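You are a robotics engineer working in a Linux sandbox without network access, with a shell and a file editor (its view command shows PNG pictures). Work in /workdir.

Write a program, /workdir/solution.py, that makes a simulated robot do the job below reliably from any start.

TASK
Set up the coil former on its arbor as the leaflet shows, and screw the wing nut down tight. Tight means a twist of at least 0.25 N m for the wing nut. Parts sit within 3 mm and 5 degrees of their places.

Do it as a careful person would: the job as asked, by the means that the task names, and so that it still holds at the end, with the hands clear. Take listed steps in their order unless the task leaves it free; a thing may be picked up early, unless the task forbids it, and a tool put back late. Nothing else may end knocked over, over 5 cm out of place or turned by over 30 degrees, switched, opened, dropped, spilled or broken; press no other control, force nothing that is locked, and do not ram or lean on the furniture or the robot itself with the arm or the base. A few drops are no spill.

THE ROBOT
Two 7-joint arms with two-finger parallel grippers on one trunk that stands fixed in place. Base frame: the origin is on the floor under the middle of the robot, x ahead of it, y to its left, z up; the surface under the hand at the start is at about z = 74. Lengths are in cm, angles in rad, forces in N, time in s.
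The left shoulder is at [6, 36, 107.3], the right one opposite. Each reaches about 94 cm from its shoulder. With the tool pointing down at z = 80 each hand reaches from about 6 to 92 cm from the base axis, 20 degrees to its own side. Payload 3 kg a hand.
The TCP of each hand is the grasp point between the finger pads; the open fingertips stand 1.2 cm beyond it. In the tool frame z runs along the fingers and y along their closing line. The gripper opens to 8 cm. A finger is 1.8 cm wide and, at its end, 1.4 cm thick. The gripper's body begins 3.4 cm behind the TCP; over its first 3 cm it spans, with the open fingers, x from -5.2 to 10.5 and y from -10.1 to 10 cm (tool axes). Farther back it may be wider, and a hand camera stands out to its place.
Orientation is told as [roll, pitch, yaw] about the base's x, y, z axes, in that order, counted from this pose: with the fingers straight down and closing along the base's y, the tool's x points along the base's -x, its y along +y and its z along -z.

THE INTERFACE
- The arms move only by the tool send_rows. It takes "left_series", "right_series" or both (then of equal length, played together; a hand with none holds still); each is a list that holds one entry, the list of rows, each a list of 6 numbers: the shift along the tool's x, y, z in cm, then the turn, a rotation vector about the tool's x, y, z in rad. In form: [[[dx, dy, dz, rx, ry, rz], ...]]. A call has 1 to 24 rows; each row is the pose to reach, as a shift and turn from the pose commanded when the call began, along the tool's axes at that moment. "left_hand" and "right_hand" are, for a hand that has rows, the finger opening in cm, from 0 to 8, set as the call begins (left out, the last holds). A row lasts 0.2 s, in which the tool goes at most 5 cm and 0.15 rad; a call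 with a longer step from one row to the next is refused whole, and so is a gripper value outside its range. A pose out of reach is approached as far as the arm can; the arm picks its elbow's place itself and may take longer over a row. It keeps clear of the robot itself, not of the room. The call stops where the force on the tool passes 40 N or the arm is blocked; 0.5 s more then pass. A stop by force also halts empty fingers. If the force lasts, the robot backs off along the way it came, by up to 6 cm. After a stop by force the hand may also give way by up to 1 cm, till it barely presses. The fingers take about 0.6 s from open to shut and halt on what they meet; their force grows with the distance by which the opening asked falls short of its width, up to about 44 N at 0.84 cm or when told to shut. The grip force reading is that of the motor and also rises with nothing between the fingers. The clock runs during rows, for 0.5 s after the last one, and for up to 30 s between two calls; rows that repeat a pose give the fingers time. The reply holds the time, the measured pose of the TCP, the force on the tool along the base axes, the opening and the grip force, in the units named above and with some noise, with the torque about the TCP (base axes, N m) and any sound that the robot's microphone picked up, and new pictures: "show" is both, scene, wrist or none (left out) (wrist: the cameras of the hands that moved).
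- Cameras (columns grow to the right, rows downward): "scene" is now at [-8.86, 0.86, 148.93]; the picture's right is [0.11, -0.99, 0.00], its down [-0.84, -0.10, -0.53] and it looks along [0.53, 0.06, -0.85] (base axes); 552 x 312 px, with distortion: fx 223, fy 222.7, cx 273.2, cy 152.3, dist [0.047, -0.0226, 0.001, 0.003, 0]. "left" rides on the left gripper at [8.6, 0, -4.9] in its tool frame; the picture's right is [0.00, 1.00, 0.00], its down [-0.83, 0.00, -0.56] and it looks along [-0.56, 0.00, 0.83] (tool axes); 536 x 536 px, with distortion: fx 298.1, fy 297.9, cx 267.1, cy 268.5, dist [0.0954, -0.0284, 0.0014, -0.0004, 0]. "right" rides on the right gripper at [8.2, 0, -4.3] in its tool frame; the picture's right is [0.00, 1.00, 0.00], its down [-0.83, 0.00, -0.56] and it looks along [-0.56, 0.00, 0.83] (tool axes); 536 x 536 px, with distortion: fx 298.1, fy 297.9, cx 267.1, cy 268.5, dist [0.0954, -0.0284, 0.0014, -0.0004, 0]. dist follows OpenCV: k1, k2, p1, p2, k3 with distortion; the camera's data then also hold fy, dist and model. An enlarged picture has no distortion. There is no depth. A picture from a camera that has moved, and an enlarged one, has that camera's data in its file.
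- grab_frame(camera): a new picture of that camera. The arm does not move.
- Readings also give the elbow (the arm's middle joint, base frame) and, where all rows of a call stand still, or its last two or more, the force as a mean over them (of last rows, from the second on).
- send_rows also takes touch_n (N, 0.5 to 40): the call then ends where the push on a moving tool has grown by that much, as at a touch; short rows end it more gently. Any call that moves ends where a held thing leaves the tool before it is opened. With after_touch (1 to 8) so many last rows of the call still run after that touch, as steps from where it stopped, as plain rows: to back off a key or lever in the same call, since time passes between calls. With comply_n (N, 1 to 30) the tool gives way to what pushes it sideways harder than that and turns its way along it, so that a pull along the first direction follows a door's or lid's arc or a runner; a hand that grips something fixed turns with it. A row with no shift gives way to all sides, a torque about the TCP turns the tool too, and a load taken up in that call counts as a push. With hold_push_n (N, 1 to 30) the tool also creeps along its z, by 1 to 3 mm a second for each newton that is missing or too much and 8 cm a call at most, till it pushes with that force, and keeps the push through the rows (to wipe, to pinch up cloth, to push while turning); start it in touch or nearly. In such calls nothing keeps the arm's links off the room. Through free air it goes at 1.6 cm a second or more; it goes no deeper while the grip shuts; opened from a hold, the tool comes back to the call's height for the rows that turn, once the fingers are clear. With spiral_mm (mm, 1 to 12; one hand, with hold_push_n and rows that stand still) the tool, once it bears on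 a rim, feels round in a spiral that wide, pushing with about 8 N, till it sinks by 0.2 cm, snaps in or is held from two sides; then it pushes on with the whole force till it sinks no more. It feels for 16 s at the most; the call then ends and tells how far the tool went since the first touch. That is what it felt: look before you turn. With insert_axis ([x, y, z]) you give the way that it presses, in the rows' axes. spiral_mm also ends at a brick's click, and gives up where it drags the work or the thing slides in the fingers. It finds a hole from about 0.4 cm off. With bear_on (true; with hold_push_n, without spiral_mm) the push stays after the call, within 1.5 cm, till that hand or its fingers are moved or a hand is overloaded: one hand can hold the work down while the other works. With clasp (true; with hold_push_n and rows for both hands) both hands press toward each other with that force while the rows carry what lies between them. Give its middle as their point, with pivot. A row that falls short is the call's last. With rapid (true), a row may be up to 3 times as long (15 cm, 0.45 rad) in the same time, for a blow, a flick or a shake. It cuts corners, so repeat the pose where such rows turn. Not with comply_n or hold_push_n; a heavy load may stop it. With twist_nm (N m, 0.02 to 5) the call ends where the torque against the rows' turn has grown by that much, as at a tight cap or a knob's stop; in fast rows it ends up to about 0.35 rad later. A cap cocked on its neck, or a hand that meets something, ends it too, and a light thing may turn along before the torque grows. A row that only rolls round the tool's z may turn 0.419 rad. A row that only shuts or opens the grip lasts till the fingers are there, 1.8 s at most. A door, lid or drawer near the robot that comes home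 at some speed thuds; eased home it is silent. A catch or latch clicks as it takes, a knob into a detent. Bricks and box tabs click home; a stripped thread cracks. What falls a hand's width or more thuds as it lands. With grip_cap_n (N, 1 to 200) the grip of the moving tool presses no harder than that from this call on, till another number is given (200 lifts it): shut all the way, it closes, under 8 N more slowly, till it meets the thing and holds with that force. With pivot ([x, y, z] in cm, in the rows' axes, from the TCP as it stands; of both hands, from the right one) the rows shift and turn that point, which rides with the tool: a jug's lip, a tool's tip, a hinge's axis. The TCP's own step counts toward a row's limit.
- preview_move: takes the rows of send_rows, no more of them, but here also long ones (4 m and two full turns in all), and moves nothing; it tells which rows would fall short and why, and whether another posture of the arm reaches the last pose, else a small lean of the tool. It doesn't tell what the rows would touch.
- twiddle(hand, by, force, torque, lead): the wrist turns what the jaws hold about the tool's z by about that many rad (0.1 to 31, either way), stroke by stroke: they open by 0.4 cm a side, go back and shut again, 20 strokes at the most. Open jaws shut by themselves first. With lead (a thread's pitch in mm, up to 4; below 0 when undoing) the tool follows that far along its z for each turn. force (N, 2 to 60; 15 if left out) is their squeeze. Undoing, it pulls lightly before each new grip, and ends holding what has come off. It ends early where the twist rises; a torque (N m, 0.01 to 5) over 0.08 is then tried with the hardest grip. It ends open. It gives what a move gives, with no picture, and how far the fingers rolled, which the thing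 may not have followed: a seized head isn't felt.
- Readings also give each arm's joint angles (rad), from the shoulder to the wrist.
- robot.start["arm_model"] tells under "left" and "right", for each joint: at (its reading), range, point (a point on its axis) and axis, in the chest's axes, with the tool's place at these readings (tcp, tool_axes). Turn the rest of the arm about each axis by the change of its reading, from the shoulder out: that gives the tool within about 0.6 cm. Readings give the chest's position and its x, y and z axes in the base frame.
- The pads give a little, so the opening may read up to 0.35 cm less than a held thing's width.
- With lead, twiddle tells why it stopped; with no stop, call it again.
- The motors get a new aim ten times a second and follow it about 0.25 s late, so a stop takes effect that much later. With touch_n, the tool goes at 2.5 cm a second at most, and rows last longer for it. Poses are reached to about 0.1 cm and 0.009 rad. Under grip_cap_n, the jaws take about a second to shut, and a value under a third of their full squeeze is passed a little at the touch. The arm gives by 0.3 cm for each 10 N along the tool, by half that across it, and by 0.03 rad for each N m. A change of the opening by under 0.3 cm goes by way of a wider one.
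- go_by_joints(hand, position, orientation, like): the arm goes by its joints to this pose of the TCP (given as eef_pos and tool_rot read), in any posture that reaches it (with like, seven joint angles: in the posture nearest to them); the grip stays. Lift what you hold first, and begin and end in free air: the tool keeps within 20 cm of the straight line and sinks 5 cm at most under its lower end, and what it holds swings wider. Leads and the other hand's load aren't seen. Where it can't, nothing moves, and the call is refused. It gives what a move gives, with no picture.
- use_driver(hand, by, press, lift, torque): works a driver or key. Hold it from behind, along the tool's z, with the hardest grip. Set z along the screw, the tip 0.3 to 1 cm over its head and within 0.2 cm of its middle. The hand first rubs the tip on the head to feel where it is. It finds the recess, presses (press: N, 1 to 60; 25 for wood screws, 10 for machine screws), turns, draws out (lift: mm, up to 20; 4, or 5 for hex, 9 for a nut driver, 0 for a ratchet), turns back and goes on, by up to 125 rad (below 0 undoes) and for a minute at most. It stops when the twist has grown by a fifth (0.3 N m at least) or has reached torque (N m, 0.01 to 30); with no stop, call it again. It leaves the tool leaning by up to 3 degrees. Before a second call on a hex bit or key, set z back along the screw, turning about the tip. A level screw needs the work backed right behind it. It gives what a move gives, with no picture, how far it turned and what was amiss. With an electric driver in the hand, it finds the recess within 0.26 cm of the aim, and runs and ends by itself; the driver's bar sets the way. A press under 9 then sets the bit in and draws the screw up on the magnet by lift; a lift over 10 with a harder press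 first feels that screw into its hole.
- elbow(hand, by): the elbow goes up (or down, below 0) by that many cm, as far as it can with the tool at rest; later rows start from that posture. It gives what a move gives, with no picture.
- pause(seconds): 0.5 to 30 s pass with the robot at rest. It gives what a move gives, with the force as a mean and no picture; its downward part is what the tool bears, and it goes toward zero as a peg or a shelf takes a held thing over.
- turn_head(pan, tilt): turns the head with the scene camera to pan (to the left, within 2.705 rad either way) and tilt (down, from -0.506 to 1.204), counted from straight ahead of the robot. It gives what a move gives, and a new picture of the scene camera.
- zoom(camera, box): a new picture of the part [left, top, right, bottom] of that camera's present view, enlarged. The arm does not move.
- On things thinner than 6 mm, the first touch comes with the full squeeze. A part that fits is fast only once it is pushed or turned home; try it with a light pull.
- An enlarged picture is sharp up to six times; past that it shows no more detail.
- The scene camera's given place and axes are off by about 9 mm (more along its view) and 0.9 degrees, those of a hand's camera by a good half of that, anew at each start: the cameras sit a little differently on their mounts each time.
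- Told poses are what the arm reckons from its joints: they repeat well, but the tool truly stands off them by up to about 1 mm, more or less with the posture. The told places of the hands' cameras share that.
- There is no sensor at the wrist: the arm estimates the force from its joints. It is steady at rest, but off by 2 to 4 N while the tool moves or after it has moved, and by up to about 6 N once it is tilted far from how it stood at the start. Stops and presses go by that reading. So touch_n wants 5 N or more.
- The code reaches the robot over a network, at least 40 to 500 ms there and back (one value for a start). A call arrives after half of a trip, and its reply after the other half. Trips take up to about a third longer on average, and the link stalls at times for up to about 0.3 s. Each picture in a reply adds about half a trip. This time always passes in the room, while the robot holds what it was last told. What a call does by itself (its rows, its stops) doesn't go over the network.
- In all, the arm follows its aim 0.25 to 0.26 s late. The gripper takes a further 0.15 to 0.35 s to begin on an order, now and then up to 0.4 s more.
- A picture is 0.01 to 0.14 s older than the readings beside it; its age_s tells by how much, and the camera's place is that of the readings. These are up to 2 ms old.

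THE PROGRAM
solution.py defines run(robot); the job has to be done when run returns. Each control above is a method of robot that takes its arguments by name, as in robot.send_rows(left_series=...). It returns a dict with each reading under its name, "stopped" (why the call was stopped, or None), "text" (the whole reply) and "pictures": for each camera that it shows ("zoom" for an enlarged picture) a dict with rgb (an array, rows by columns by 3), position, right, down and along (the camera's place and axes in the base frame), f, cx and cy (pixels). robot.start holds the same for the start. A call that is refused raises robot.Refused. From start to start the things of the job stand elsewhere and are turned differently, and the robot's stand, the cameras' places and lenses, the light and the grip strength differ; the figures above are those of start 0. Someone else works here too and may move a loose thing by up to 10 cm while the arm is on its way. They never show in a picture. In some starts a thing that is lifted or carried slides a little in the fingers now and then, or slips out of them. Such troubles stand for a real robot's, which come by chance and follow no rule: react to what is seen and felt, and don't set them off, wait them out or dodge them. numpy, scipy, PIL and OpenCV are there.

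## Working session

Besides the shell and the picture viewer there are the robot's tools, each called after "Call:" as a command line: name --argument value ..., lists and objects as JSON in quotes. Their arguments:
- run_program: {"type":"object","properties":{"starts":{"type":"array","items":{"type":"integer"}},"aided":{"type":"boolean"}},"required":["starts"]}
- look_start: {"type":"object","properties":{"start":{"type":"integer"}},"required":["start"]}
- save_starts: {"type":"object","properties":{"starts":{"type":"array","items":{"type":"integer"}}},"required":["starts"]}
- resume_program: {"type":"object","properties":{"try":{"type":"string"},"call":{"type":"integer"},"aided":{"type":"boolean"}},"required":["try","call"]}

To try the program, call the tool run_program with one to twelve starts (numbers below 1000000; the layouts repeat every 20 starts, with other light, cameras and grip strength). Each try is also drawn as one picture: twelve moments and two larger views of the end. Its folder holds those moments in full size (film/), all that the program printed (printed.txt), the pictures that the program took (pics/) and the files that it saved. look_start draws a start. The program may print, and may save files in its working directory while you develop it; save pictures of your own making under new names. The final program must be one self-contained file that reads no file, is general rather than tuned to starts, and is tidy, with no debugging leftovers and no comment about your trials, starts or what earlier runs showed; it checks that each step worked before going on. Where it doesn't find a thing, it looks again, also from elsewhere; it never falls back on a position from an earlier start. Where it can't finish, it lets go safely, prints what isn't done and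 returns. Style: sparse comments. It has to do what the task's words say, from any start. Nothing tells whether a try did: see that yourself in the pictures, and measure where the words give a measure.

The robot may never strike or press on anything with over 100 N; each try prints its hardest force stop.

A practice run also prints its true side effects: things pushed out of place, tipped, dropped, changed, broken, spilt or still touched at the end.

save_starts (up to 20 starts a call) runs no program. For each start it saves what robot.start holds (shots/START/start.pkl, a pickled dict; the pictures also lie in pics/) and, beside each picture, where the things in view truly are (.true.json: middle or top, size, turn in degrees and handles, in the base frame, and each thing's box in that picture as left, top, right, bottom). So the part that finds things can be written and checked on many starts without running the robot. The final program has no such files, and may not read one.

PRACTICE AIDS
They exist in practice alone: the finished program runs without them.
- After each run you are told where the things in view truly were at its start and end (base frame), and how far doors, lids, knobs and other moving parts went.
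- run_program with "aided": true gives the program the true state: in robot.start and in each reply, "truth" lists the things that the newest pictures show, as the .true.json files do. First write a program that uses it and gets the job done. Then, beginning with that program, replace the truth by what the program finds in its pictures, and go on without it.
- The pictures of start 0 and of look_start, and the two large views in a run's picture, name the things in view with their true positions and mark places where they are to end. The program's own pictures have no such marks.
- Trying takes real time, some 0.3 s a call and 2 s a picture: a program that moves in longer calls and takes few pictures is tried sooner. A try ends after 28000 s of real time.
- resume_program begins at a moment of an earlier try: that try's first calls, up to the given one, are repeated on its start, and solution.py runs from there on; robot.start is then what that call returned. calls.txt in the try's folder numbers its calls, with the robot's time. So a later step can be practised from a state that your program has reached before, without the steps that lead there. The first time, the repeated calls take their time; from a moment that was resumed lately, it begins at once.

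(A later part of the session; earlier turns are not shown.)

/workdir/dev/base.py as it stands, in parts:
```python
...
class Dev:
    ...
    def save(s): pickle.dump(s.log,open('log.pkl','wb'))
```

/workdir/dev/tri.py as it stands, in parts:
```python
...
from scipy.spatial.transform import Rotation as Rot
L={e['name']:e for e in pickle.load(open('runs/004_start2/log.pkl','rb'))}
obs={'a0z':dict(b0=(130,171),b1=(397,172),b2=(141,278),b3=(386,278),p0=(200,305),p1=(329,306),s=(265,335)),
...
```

View /workdir/pics/t1.png

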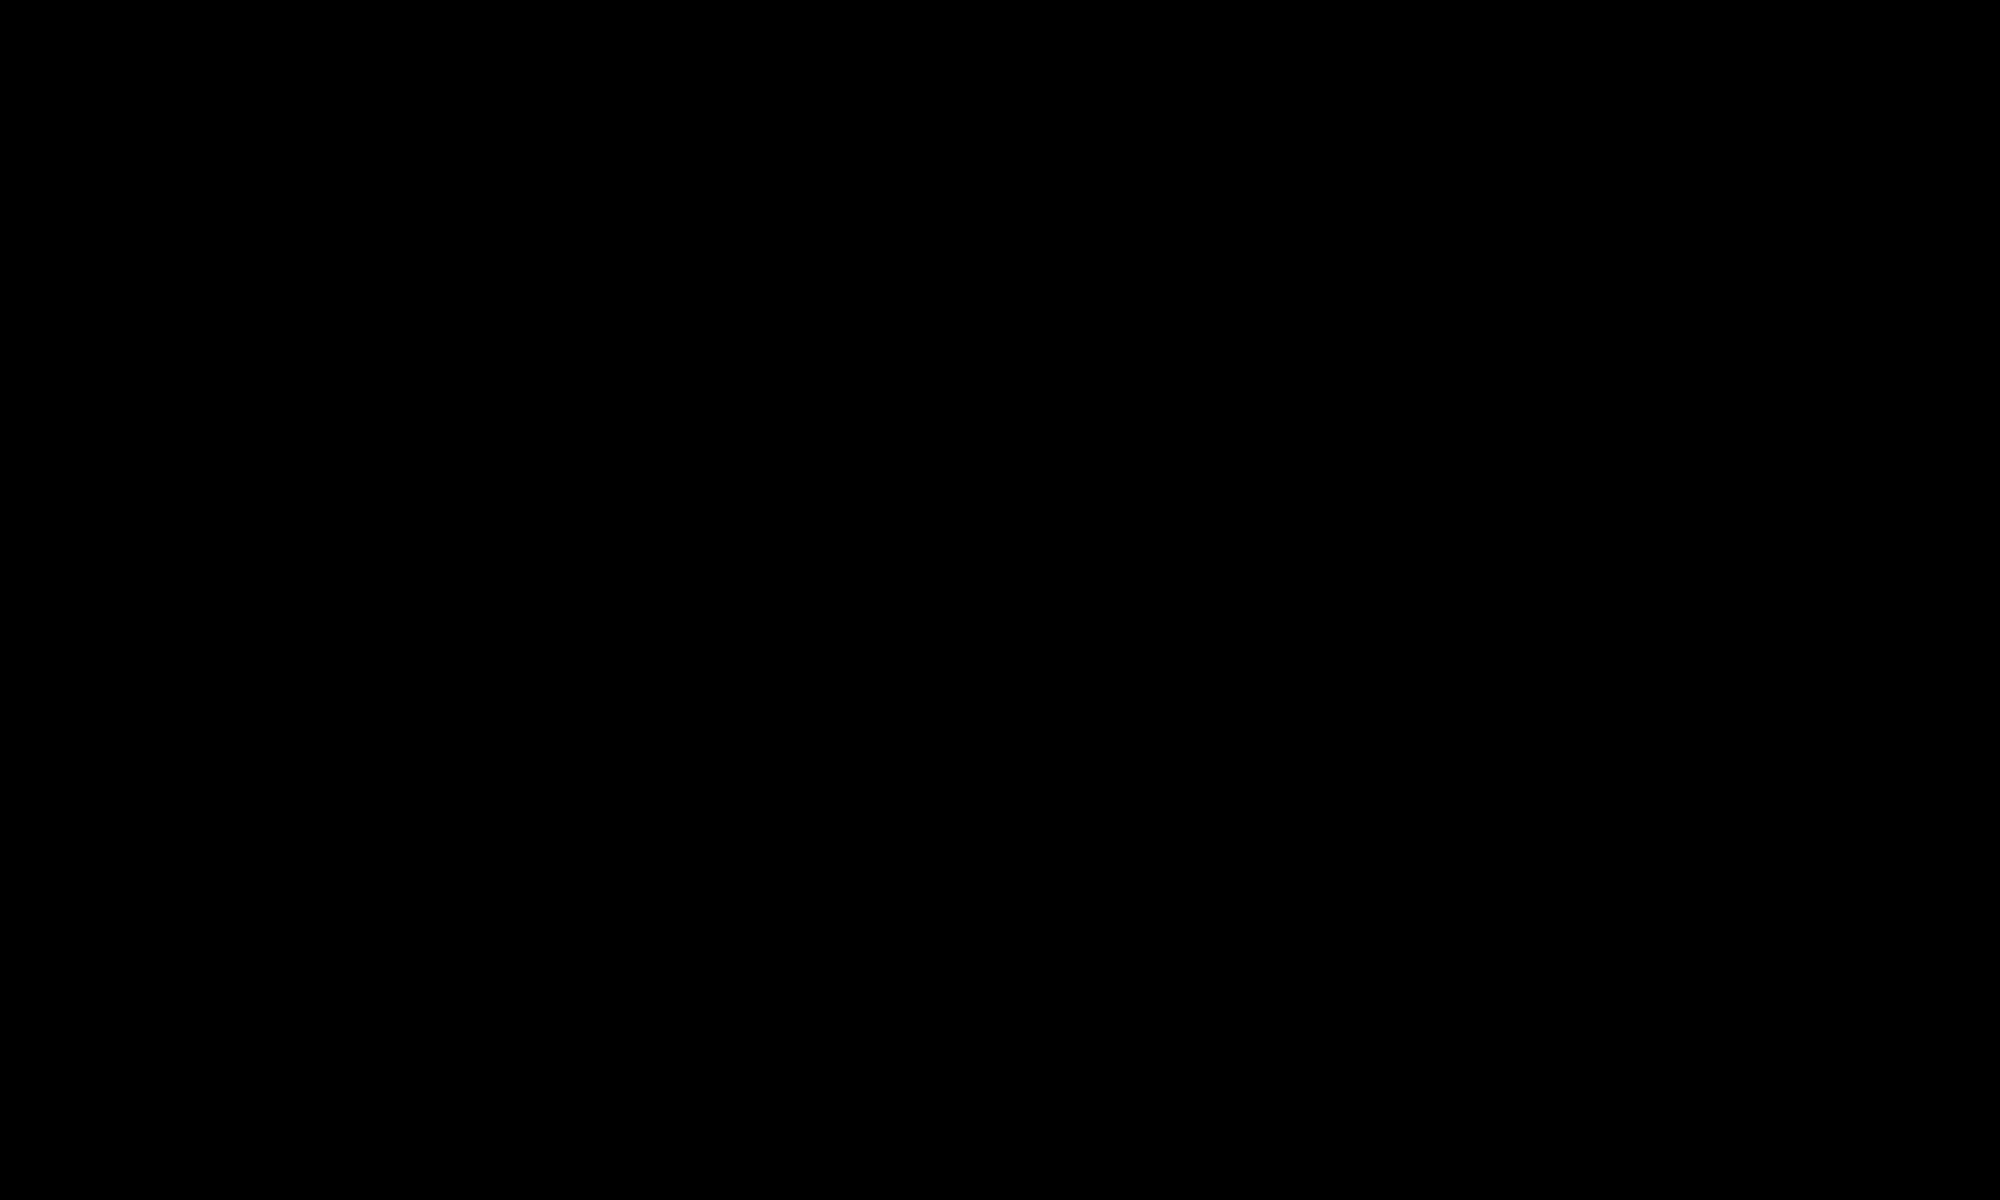

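View /workdir/pics/t.png

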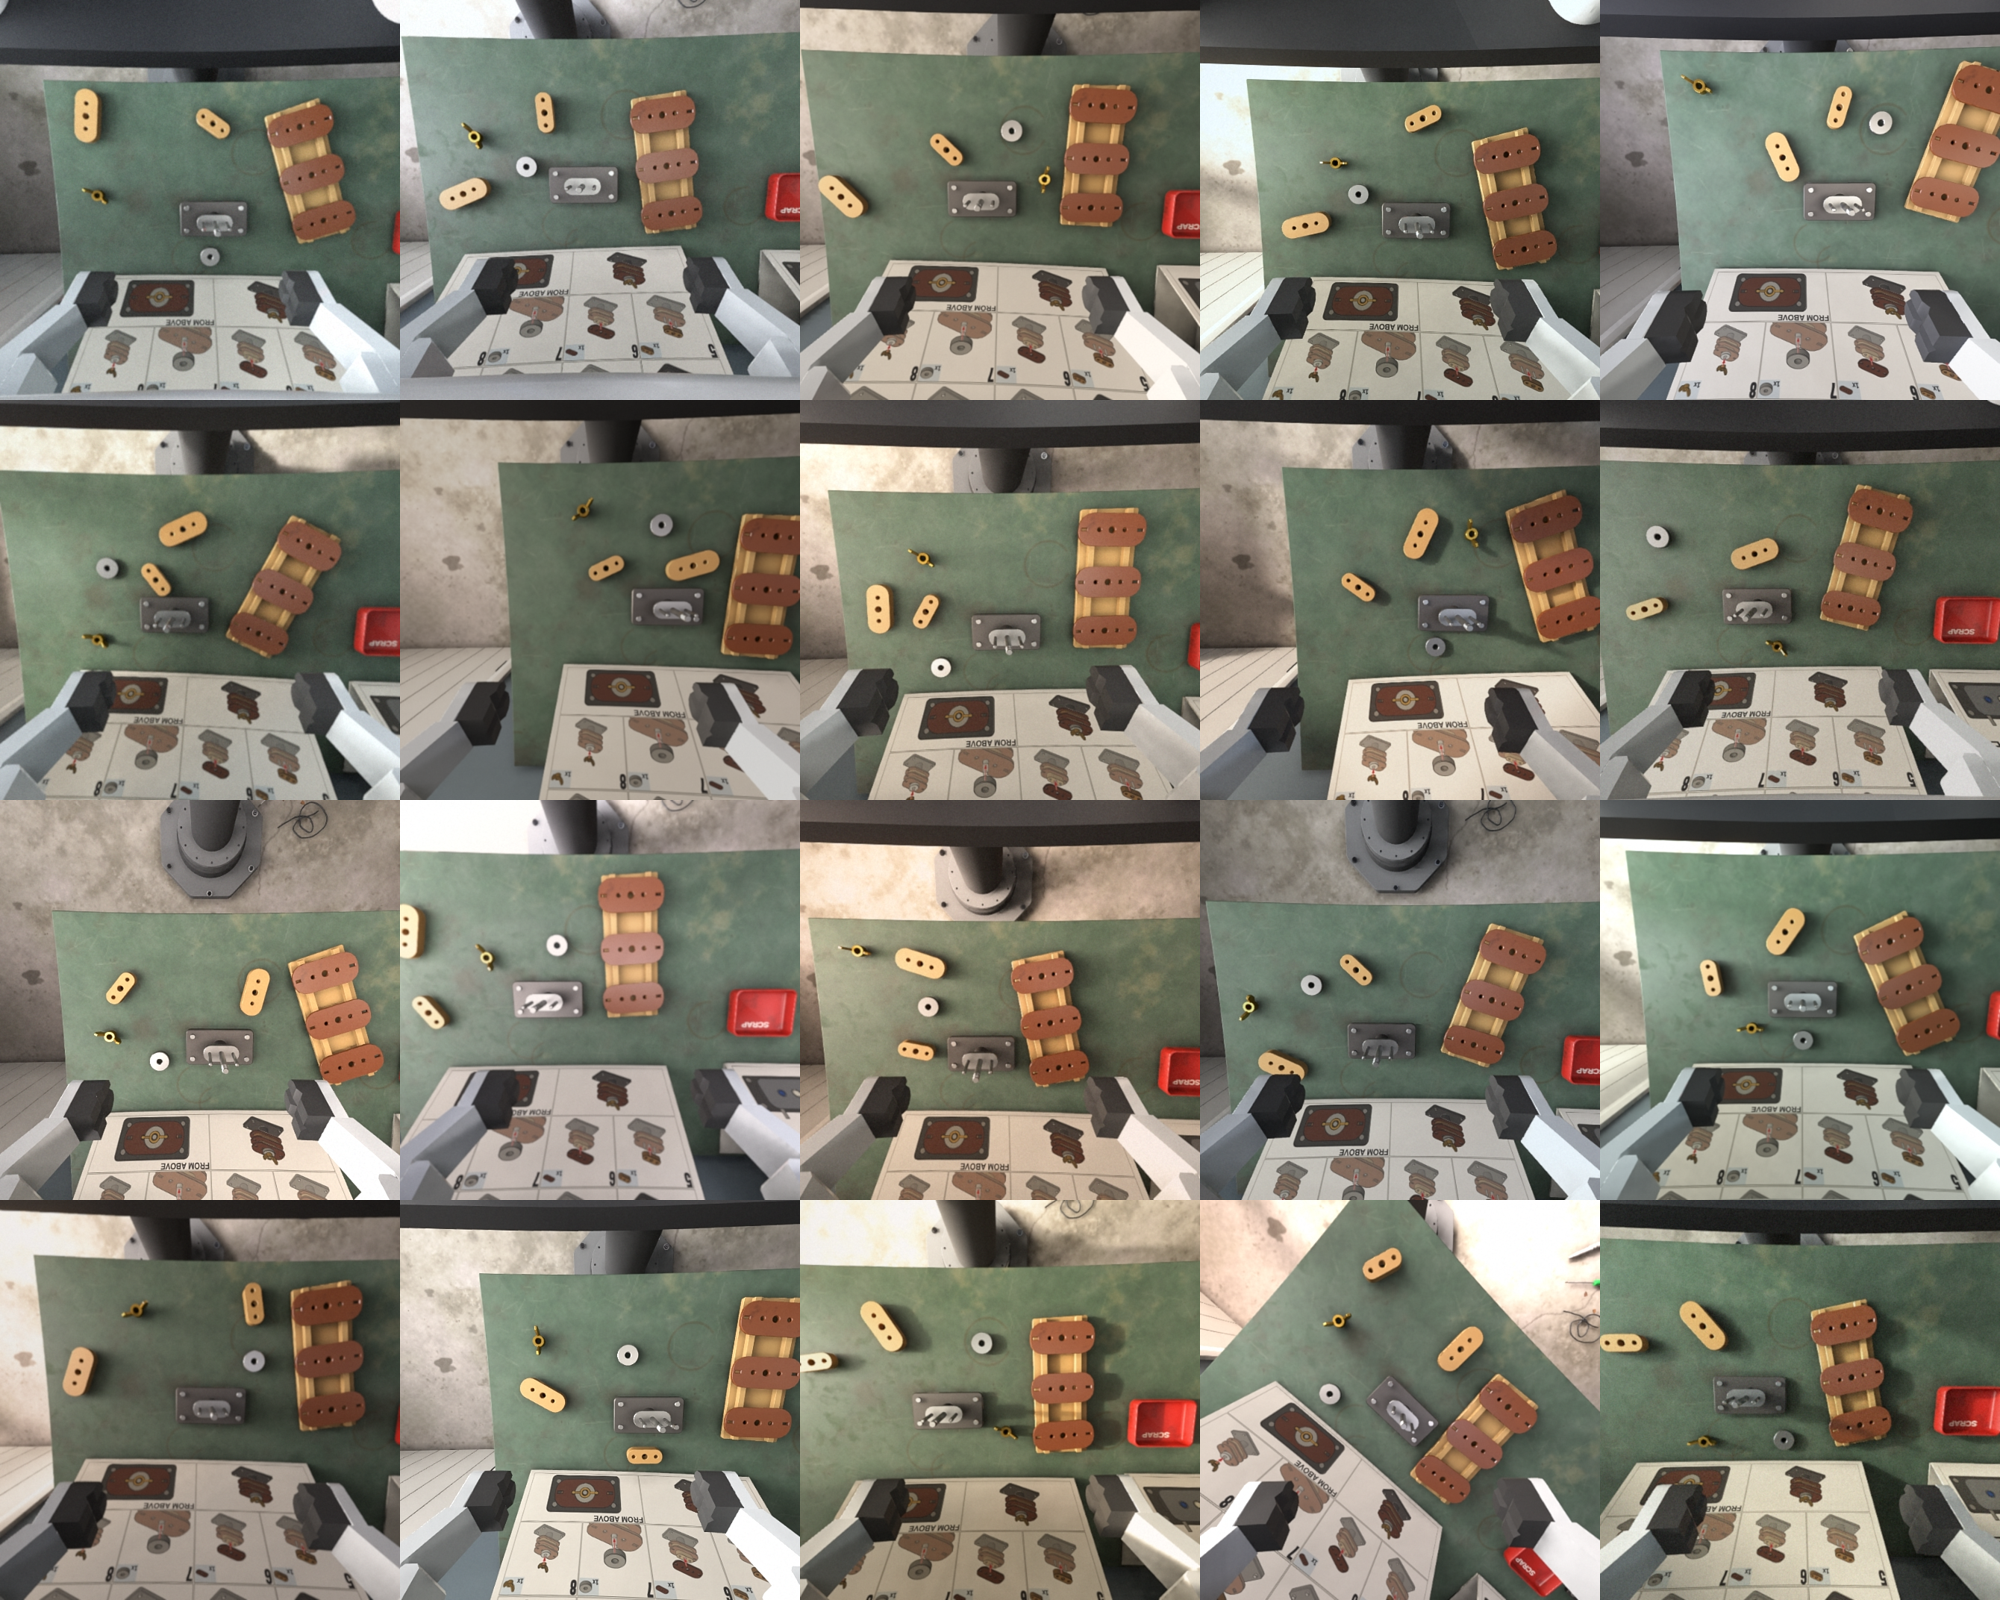

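```bash
cd /workdir; ls runs/007_start1 runs/007_start1/pics; cat runs/007_start1/calls.txt | cut -c1-150; head -c 900 runs/007_start0/printed.txt; python3 -c "
import pickle
L=pickle.load(open('runs/007_start1/log.pkl','rb'))
for e in L: print(e['name'],[t['name'] for t in e['truth']])"
```

```text
runs/007_start1:
calls.txt
film
film.png
log.pkl
overL.png
overR.png
pics
printed.txt
scene.png
scenez.png
solution.py

runs/007_start1/pics:
000_left.json
000_left.png
000_right.json
000_right.png
000_scene.json
000_scene.png
006_scene.json
006_scene.png
007_zoom.json
007_zoom.png
010_right.json
010_right.png
014_left.json
014_left.png
1 1.4 s send_rows
2 2.7 s send_rows
3 4.5 s send_rows
4 9.3 s send_rows
5 9.3 s grab_frame
6 9.5 s zoom
7 14.7 s send_rows
8 14.8 s grab_frame
9 19.9 s send_rows
10 23.5 s send_rows
11 23.5 s grab_frame
{'stopped': None, 'text': 'right hand would fall short: row 2, 3 (row 2: the arm is stretched; short by 39.2 cm and 0.0 rad; another posture of the arm reaches the last pose)', 'right hand would fall short': 'row 2, 3 (row 2: the arm is stretched; short by 39.2 cm and 0.0 rad; another posture of the arm reaches the last pose)', 'truth': [{'name': 'former cheek', 'centre': [29.2, 18.9, 75.9], 'size': [11.0, 5.4, 0.5], 'yaw': -75.0, 'tilt': 0, 'foot_top_z': [75.7, 76.2]}, {'name': 'large former block', 'centre': [27.2, -18.4, 74.8], 'size': [8.8, 3.8, 1.6], 'yaw': -7.0, 'tilt': 0, 'foot_top_z': [74.0, 75.6]}, {'name': 'former cheek', 'centre': [37.6, 21.5, 75.9], 'size': [11.0, 5.4, 0.5], 'yaw': -73.0, 'tilt': 0, 'foot_top_z': [75.7, 76.2]}, {'name': 'small former block', 'centre': [28.3, 3.8, 74.8], 'size': [6.6, 2.8, 1.6], 'yaw': 55.0, 'tilt': 0, 'foot_top_z': [74.0, 75.6]}, {'name': 'foscene ['former cheek', 'large former block', 'former cheek',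 'small former block', 'former cheek', 'clamp collar', 'wing nut', 'clutch spindle', 'gear cover', 'scrap tray', 'stripped gear']
scenez ['former cheek', 'large former block', 'former cheek', 'small former block', 'former cheek', 'clamp collar', 'wing nut', 'clutch spindle', 'gear cover', 'scrap tray', 'stripped gear']
overR ['former cheek', 'large former block', 'former cheek', 'small former block', 'former cheek', 'clamp collar', 'wing nut', 'coil former leaflet', 'cheek rest', 'clutch spindle', 'gear cover', 'scrap tray', 'stripped gear']
overL ['former cheek', 'large former block', 'former cheek', 'small former block', 'former cheek', 'clamp collar', 'wing nut', 'coil former leaflet', 'cheek rest']
```

```bash
cd /workdir; cat > dev/v0.py <<'E'
import numpy as np, cv2, pickle
from scipy.spatial.transform import Rotation as Rot
np.set_printoptions(precision=3,suppress=True,linewidth=160)
def rot(v): return cv2.Rodrigues(np.array(v,float))[0]
class View:
    def __init__(s,pic,fix=np.zeros(6)):
        s.img=cv2.GaussianBlur(pic['rgb'].astype(np.float32),(0,0),0.7); s.pic=pic; s.set(fix)
    def set(s,fix):
        p=s.pic; A=np.array([p['right'],p['down'],p['along']])
        s.pos=p['position']+A.T@fix[:3]; s.A=rot(fix[3:6])@A; s.k=1+(fix[6] if len(fix)>6 else 0)
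    def project(s,P):
        p=s.pic; q=(P-s.pos)@s.A.T; x,y=q[...,0]/q[...,2]*s.k,q[...,1]/q[...,2]*s.k
        if 'dist' in p:
            k1,k2,p1,p2,k3=p['dist']; r=x*x+y*y; g=1+r*(k1+r*(k2+r*k3))
            x,y=x*g+2*p1*x*y+p2*(r+2*x*x),y*g+p1*(r+2*y*y)+2*p2*x*y
        return np.stack([p['f']*x+p['cx'],p.get('fy',p['f'])*y+p['cy']],-1)
    def at(s,u): 
        u=u.astype(np.float32); return cv2.remap(s.img,u[...,0],u[...,1],cv2.INTER_LINEAR,borderMode=cv2.BORDER_REPLICATE)
    def ortho(s,c,yaw,w,h,res):
        X,Y=np.meshgrid(np.arange(-w,w+1e-6,res),np.arange(-h,h+1e-6,res))
        P=np.stack([X,Y,0*X],-1)@rot([0,0,yaw]).T+c
        return s.at(s.project(P))
def ring(x,y,a,b,r,z,n):
    pts=[];nor=[]
    for q,(sx,sy) in enumerate([(1,1),(-1,1),(-1,-1),(1,-1)]):
        for t in (np.arange(n)+.5)/n*np.pi/2+q*np.pi/2:
            pts.append([x+sx*a+r*np.cos(t),y+sy*b+r*np.sin(t),z]); nor.append([np.cos(t),np.sin(t),0])
    for sg in(1,-1):
        m=int(a*5)
        for t in (np.arange(m)+.5)/max(m,1)*2-1: pts.append([x+t*a,y+sg*(b+r),z]); nor.append([0,sg,0])
        m=int(b*5)
        for t in (np.arange(m)+.5)/max(m,1)*2-1: pts.append([x+sg*(a+r),y+t*b,z]); nor.append([sg,0,0])
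    return np.array(pts),np.array(nor,float)
def match(v,P,T,reach):
    u=v.project(P); t=v.project(P+0.01*T)-u; t/=np.linalg.norm(t,axis=1)[:,None]; n=np.c_[-t[:,1],t[:,0]]
    S=np.arange(-np.ceil(reach*2.5+2),np.ceil(reach*2.5+2)+.1,.5)
    pr=sum(v.at(u[:,None]+S[None,:,None]*n[:,None]+k*t[:,None]) for k in(-1,0,1))/3
    g=np.linalg.norm(pr[:,2:]-pr[:,:-2],axis=2); S=S[1:-1]
    pk=np.zeros_like(g,bool); pk[:,1:-1]=(g[:,1:-1]>=g[:,2:])&(g[:,1:-1]>g[:,:-2])
    w=pk*g*g/(g*g+64)*np.exp(-S**2/2/reach**2); j=np.clip(w.argmax(1),1,len(S)-2); i=np.arange(len(j))
    a,b,c=g[i,j-1],g[i,j],g[i,j+1]
    off=S[j]+.5*np.clip(.5*(a-c)/np.minimum(a-2*b+c,-1e-6),-1,1)
    H,W=v.img.shape[:2]; ok=(u>3).all(1)&(u<[W-4,H-4]).all(1)
    return u+off[:,None]*n,n,ok*(w[i,j]>0)*b*b/(b*b+64)
E
cat > dev/meas.py <<'E'
import sys; sys.path.insert(0,'dev')
from v0 import *
from scipy.optimize import least_squares
L={e['name']:e for e in pickle.load(open('runs/006_start2/log.pkl','rb'))}
V=[View(L[f'arb{k}']) for k in range(9)]
names='x y z yaw bx by br bz fa fr fz px pr pz sr sz'.split()
x0=np.r_[[-0.079,-0.512,-0.339,-0.001,-0.006,0.001,0],50.91,-11.07,74,np.pi/2,5.2,2.2,.37,.83,1.7,1.45,3.68,2.1,.14,8.3,.37,10.5]
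def model(x):
    d=dict(zip(names,x[7:]))
    R=[ring(sx*d['bx'],sy*d['by'],0,0,d['br'],d['bz'],6) for sx in(1,-1) for sy in (1,-1)]
    R+=[ring(0,0,1.7*0+d['fa'],0,d['fr'],d['fz'],6)] if 0 else []
    R+=[ring(s*d['px'],0,0,0,d['pr'],d['pz'],3) for s in(1,-1)]+[ring(0,0,0,0,d['sr'],d['sz'],6)]
    P=np.vstack([r[0] for r in R]);N=np.vstack([r[1] for r in R]); M=rot([0,0,d['yaw']])
    return P@M.T+[d['x'],d['y'],d['z']],np.cross([0,0,1],N)@M.T
x=x0.copy()
for reach in [4,3,2,2,1.5,1.5,1]:
    P,T=model(x)
    for v in V: v.set(x[:7])
    M=[match(v,P,T,reach) for v in V]
    def res(x):
        P,T=model(x); r=[]
        for v,(u,n,w) in zip(V,M):
            v.set(x[:7]); r.append(((v.project(P)-u)*n).sum(1)*np.sqrt(w))
        return np.r_[np.concatenate(r),(x-x0)/3,(x[7+8]*0)]
    fixz=lambda x: np.r_[res(x),(x[7+7]-0.85)*1000]
    s=least_squares(fixz,x,loss='cauchy',f_scale=reach/2); x=s.x
    print(x[:7],np.median(np.abs(s.fun)))
print(dict(zip(names,x[7:].round(3).tolist())))
for v in V: v.set(x[:7])
np.save('dev/fix006.npy',x)
P,T=model(x); out=[]
for v in V:
    im=cv2.resize(v.pic['rgb'],None,fx=1,fy=1).copy()
    u,n,w=match(v,P,T,1); print(np.round(np.mean(np.abs(((v.project(P)-u)*n).sum(1))),2),end=' ')
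E
python3 dev/meas.py
```

```text
[-0.071 -0.366 -0.633  0.003 -0.006 -0.    -0.001] 0.7441445199447208
[-0.053 -0.272 -0.805  0.    -0.006  0.001  0.   ] 0.4220452862291367
[-0.048 -0.246 -0.875 -0.    -0.006  0.001  0.001] 0.3125344602137422
[-0.042 -0.248 -0.919 -0.    -0.005  0.001  0.002] 0.2958162931664694
[-0.039 -0.246 -0.903 -0.    -0.005  0.001  0.002] 0.2647000449359016
[-0.039 -0.246 -0.901 -0.    -0.005  0.001  0.002] 0.2695613158940257
[-0.038 -0.247 -0.887 -0.    -0.005  0.001  0.001] 0.2479607260270643
{'x': 50.89, 'y': -11.06, 'z': 74.62, 'yaw': 1.569, 'bx': 5.206, 'by': 2.204, 'br': 0.42, 'bz': 0.85, 'fa': 1.7, 'fr': 1.45, 'fz': 3.68, 'px': 2.102, 'pr': 0.179, 'pz': 8.315, 'sr': 0.393, 'sz': 10.462}
0.47 0.43 0.45 0.65 0.39 0.52 0.42 0.32 0.83 
```

```bash
cd /workdir; cat > dev/meas2.py <<'E'
import sys; sys.path.insert(0,'dev')
from v0 import *
from scipy.optimize import least_squares
from PIL import Image
L={e['name']:e for e in pickle.load(open('runs/006_start2/log.pkl','rb'))}
X=np.load('dev/fix006.npy'); fix=X[:7]
def fit(V,model,x0,reaches=(8,6,4,3,2,2,1.5)):
    x=np.array(x0,float)
    for reach in reaches:
        P,T=model(x); M=[match(v,P,T,reach) for v in V]
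        def res(x):
            P,T=model(x)
            return np.r_[np.concatenate([((v.project(P)-u)*n).sum(1)*np.sqrt(w) for v,(u,n,w) in zip(V,M)]),(x-x0)/3]
        s=least_squares(res,x,loss='cauchy',f_scale=reach/2); x=s.x
    return x,np.median(np.abs(s.fun))
def place(R,x):
    P=np.vstack([r[0] for r in R]);N=np.vstack([r[1] for r in R]); M=rot([0,0,x[3]])
    return P@M.T+x[:3],np.cross([0,0,1],N)@M.T
three=lambda x: place([ring(0,0,0,0,x[5],0,6),ring(x[4],0,0,0,x[6],0,4),ring(-x[4],0,0,0,x[6],0,4)],x)
out=[]
poses={}
for n,c,yaw in [('sb',[42,-17.3,75.6],46),('lb',[50.6,-36.2,75.6],-138),('ch',[34.8,9.8,76.2],-94)]:
    V=[View(L[f'{n}{j}'],fix) for j in range(3)]
    x,e=fit(V,three,np.r_[c,np.radians(yaw),2.1,.6,.4]); print(n,x,e); poses[n]=x
for n,c,yaw,r in [('col',[38.5,-5.6,75],0,1.82),('nut',[47.2,0.6,75.2],170,.6)]:
    V=[View(L[f'{n}{j}'],fix) for j in range(3)]
    x,e=fit(V,lambda x: place([ring(0,0,0,0,x[4],0,8),ring(0,0,0,0,x[5],0,8)],x),np.r_[c,np.radians(yaw),r,.62 if n=='col' else .95]); print(n,x,e); poses[n]=x
def grid(im,w,h,res):
    im=im.astype(np.uint8).copy()
    for k in np.arange(-np.floor(w),w+.01,.5):
        u=int(round((k+w)/res)); cv2.line(im,(u,0),(u,10 if k%1 else 20),(255,0,0),1)
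    for k in np.arange(-np.floor(h),h+.01,.5):
        u=int(round((k+h)/res)); cv2.line(im,(0,u),(10 if k%1 else 20,u),(255,0,0),1)
    return im
W=Image.new('RGB',(1800,1500))
for i,(n,w,h,res) in enumerate([('sb',3.6,2,.008),('lb',4.8,2.4,.0107),('ch',6,3.2,.0134)]):
    for j in (2,0):
        v=View(L[f'{n}{j}'],fix); x=poses[n]
        W.paste(Image.fromarray(grid(v.ortho(x[:3],x[3],w,h,res),w,h,res)),(900*(j==0),500*i))
W.save('pics/t.png')
pickle.dump(poses,open('dev/poses006.pkl','wb'))
def prof(n,j,a,b,rs,cx=0,dz=0,sel=None,N=6):
    v=View(L[f'{n}{j}'],fix); x=poses[n]; g=[]
    for r in rs:
        P,T=place([ring(cx,0,a,b,r,dz,N)],x); Q,_=place([ring(cx,0,a,b,r+.02,dz,N)],x)
        if sel is not None: P=P[sel];Q=Q[sel]
        g.append(np.minimum(np.linalg.norm(v.at(v.project(P)[None])-v.at(v.project(Q)[None]),axis=2),25).mean())
    g=np.array(g); pk=[i for i in range(1,len(g)-1) if g[i]>g[i-1] and g[i]>=g[i+1] and g[i]>3]
    return [(round(float(rs[i]+.01),3),round(float(g[i]),1)) for i in pk]
for n in ['sb','lb','ch']:
    print(n,'big',prof(n,2,0,0,np.arange(.3,.8,.005)),'small',prof(n,2,0,0,np.arange(.1,.6,.005),2.1))
print('sb',prof('sb',2,1.9,0,np.arange(1.1,1.6,.005),sel=slice(24,None)),prof('sb',2,1.9,0,np.arange(1.1,1.6,.005),sel=slice(0,24)))
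print('lb',prof('lb',2,2.5,0,np.arange(1.6,2.1,.005),sel=slice(24,None)),prof('lb',2,2.5,0,np.arange(1.6,2.1,.005),sel=slice(0,24)))
print('ch',prof('ch',2,3.,0,np.arange(2.4,2.9,.005),sel=slice(24,None)))
print('col',prof('col',2,0,0,np.arange(.3,2.1,.005)))
print('nut',prof('nut',2,0,0,np.arange(.3,1.2,.005)))
E
python3 dev/meas2.py
```

```text
sb [ 41.841 -17.344  75.671   0.797   2.104   0.619   0.432] 0.19648476350912983
lb [ 50.435 -36.252  75.563  -2.414   2.101   0.522   0.329] 0.2562580934698794
ch [34.624  9.674 76.213 -1.645  2.105  0.546  0.361] 0.5121505735718305
col [38.379 -5.576 75.032  0.641  5.327  1.84 ] 0.10246853684253254
nut [47.119  0.693 74.604  1.913  1.406  3.129] 0.14104319362255485
sb big [(0.35, 9.0), (0.375, 9.1), (0.415, 8.3), (0.5, 25.0), (0.625, 19.8)] small [(0.195, 9.4), (0.22, 9.6), (0.32, 24.6), (0.44, 20.1)]
lb big [(0.375, 9.7), (0.405, 8.6), (0.505, 24.3), (0.545, 20.4), (0.58, 18.8), (0.62, 14.4)] small [(0.315, 24.8), (0.365, 20.2)]
ch big [(0.56, 18.2), (0.65, 6.2), (0.66, 6.3), (0.675, 6.4)] small [(0.385, 19.4), (0.46, 7.5)]
sb [(1.33, 21.5), (1.375, 25.0)] [(1.385, 22.0), (1.41, 23.9)]
lb [(1.805, 6.9), (1.87, 25.0)] [(1.905, 23.6), (1.92, 23.2)]
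ch [(2.715, 12.1)]
col [(0.51, 24.7), (0.56, 15.9), (0.575, 15.7), (0.615, 17.5), (1.805, 13.4), (1.845, 20.4), (1.855, 20.1), (1.9, 15.8)]
nut [(0.41, 4.7), (0.535, 18.5), (0.585, 23.8), (0.895, 5.0), (1.01, 20.6)]
```

View /workdir/pics/t.png

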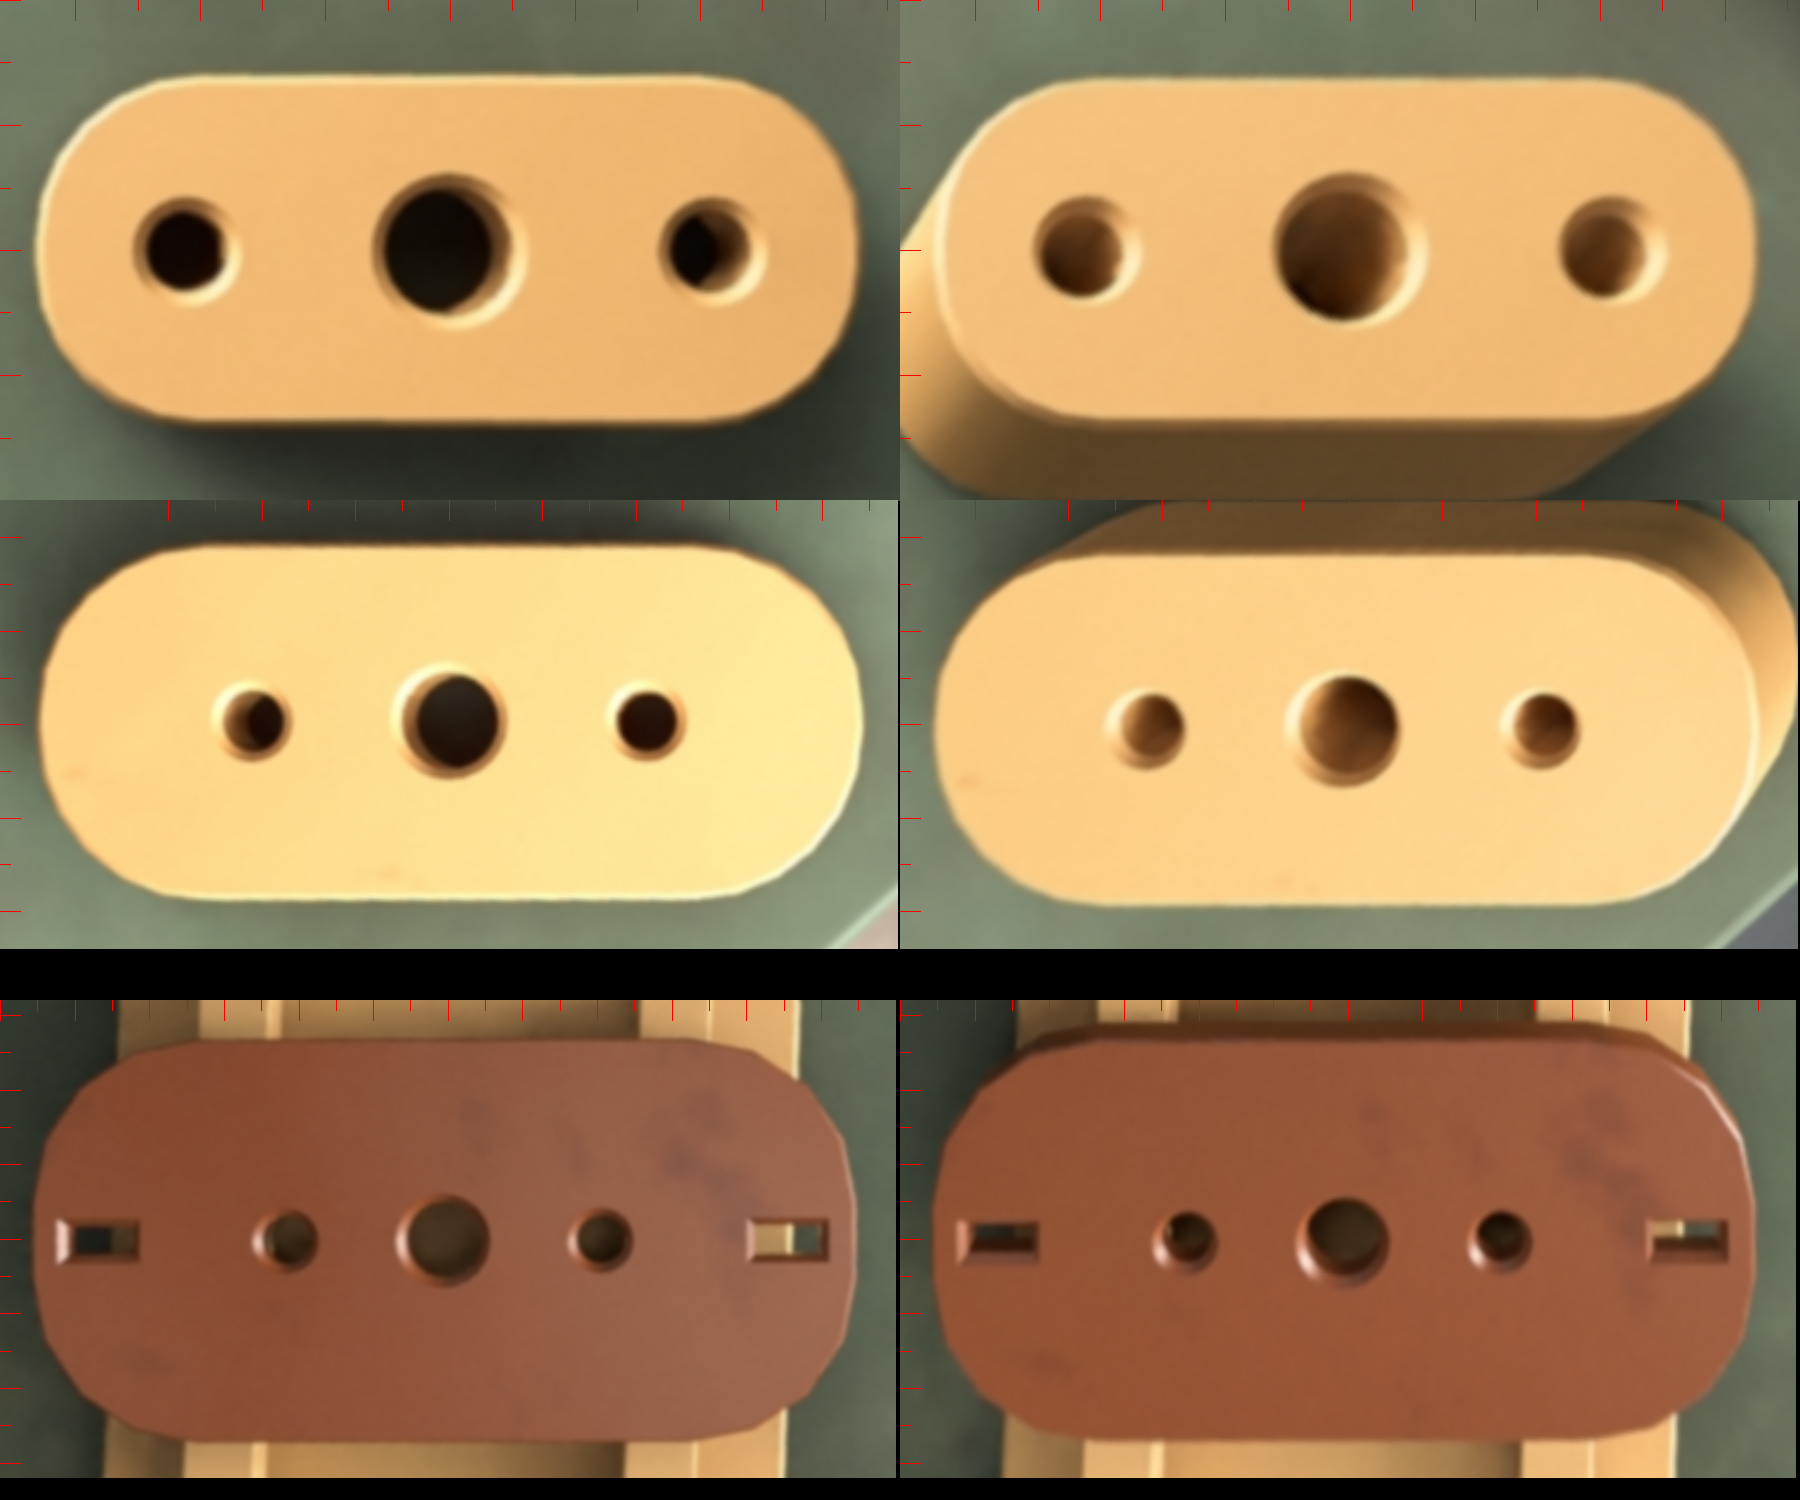

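```bash
cd /workdir; cat > dev/meas3.py <<'E'
import sys; sys.path.insert(0,'dev')
from v0 import *
from PIL import Image
L={e['name']:e for e in pickle.load(open('runs/006_start2/log.pkl','rb'))}
L.update({e['name']:e for e in pickle.load(open('runs/004_start2/log.pkl','rb'))})
X=np.load('dev/fix006.npy'); fix=X[:7]
def plane(n,c,e1,e2,xr,yr,res):
    v=View(L[n],fix); A,B=np.meshgrid(np.arange(*xr,res),np.arange(yr[1],yr[0],-res))
    im=v.at(v.project(np.array(c)+A[...,None]*np.array(e1)+B[...,None]*np.array(e2))).astype(np.uint8).copy()
    for k in np.arange(np.ceil(xr[0]),xr[1],.5):
        u=int(round((k-xr[0])/res)); cv2.line(im,(u,0),(u,8 if k%1 else 16),(255,0,0),1)
        if k%1==0: cv2.putText(im,str(int(k)),(u+2,26),0,.4,(255,255,0))
    for k in np.arange(np.ceil(yr[0]),yr[1],.5):
        u=int(round((yr[1]-k)/res)); cv2.line(im,(0,u),(8 if k%1 else 16,u),(255,0,0),1)
        if k%1==0: cv2.putText(im,str(int(k)),(18,u+4),0,.4,(255,255,0))
    return Image.fromarray(im)
W=Image.new('RGB',(1800,1300))
c=[50.89,-11.06,74]
W.paste(plane('a2z',c,[0,1,0],[0,0,1],(-4,4),(2,12),.0125),(0,0))
W.paste(plane('arb1',[50.89,-11.06,75.15],[0,1,0],[1,0,0],(-7,7),(-4,4),.02),(650,0))
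W.paste(plane('arb1',[50.89,-11.06,78.2],[0,1,0],[1,0,0],(-4,4),(-2,2),.02),(1360,0))
W.paste(plane('a3z',[50.89,-11.06-6.3,74],[1,0,0],[0,0,1],(-4,4),(-1,3),.02),(1360,200))
W.paste(plane('arb0',[50.89-3.3,-11.06,74],[0,1,0],[0,0,1],(-7,7),(-1,3),.02),(650,410))
W.paste(plane('arb0',[50.89-1.5,-11.06,74],[0,1,0],[0,0,1],(-7,7),(2,6),.02),(650,620))
y=np.radians(170)
W.paste(plane('nut1',[47.1,0.62,74],[np.cos(y),np.sin(y),0],[0,0,1],(-3,3),(-1,3),.01),(0,850))
W.paste(plane('a3z',[47.1,0.62,74],[np.cos(y),np.sin(y),0],[0,0,1],(-3,3),(-1,3),.01),(600,850))
W.paste(plane('nut2',[47.1,0.62,75.1],[np.cos(y),np.sin(y),0],[-np.sin(y),np.cos(y),0],(-3,3),(-2,2),.01),(1200,850))
W.save('pics/t.png')
def ray(n,u):
    v=View(L[n],fix); p=v.pic; x=(np.array(u)-[p['cx'],p['cy']])/p['f']
    if 'dist' in p:
        x0=x.copy()
        for _ in range(9): r=x@x; x=x0/(1+p['dist'][0]*r+p['dist'][1]*r*r)
    return v.pos,v.A.T@np.r_[x,1]
def back(n,u,z): c,d=ray(n,u); return c+d*(z-c[2])/d[2]
print('leaf foot',back('a0',(121,278),74.3),back('a0',(455,288),74.3))
E
python3 dev/meas3.py; python3 - <<'E'
import pickle,numpy as np
L={e['name']:e for e in pickle.load(open('/workdir/runs/006_start2/log.pkl','rb'))}
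p=L['leafside']
def back(u,y):
    x0=(np.array(u)-[p['cx'],p['cy']])/p['f']; x=x0.copy()
    for _ in range(9): r=x@x; x=x0/(1+p['dist'][0]*r+p['dist'][1]*r*r)
    d=np.array([p['right'],p['down'],p['along']]).T@np.r_[x,1]; c=p['position']; return c+d*(y-c[1])/d[1]
print(back((1355-1072,682-536),13.0),back((1469-1072,817-536),13.),back((1403-1072,884-536),-29),back((1343-1072,826-536),-29))
E
```

```text
leaf foot [ 63.242 -29.388  74.3  ] [64.872 13.265 74.3  ]
[64.7322799  13.         75.80445061] [ 79.2494585   13.         101.37806396] [ 78.30312235 -29.         101.11634302] [ 62.92769301 -29.          84.88849962]
```

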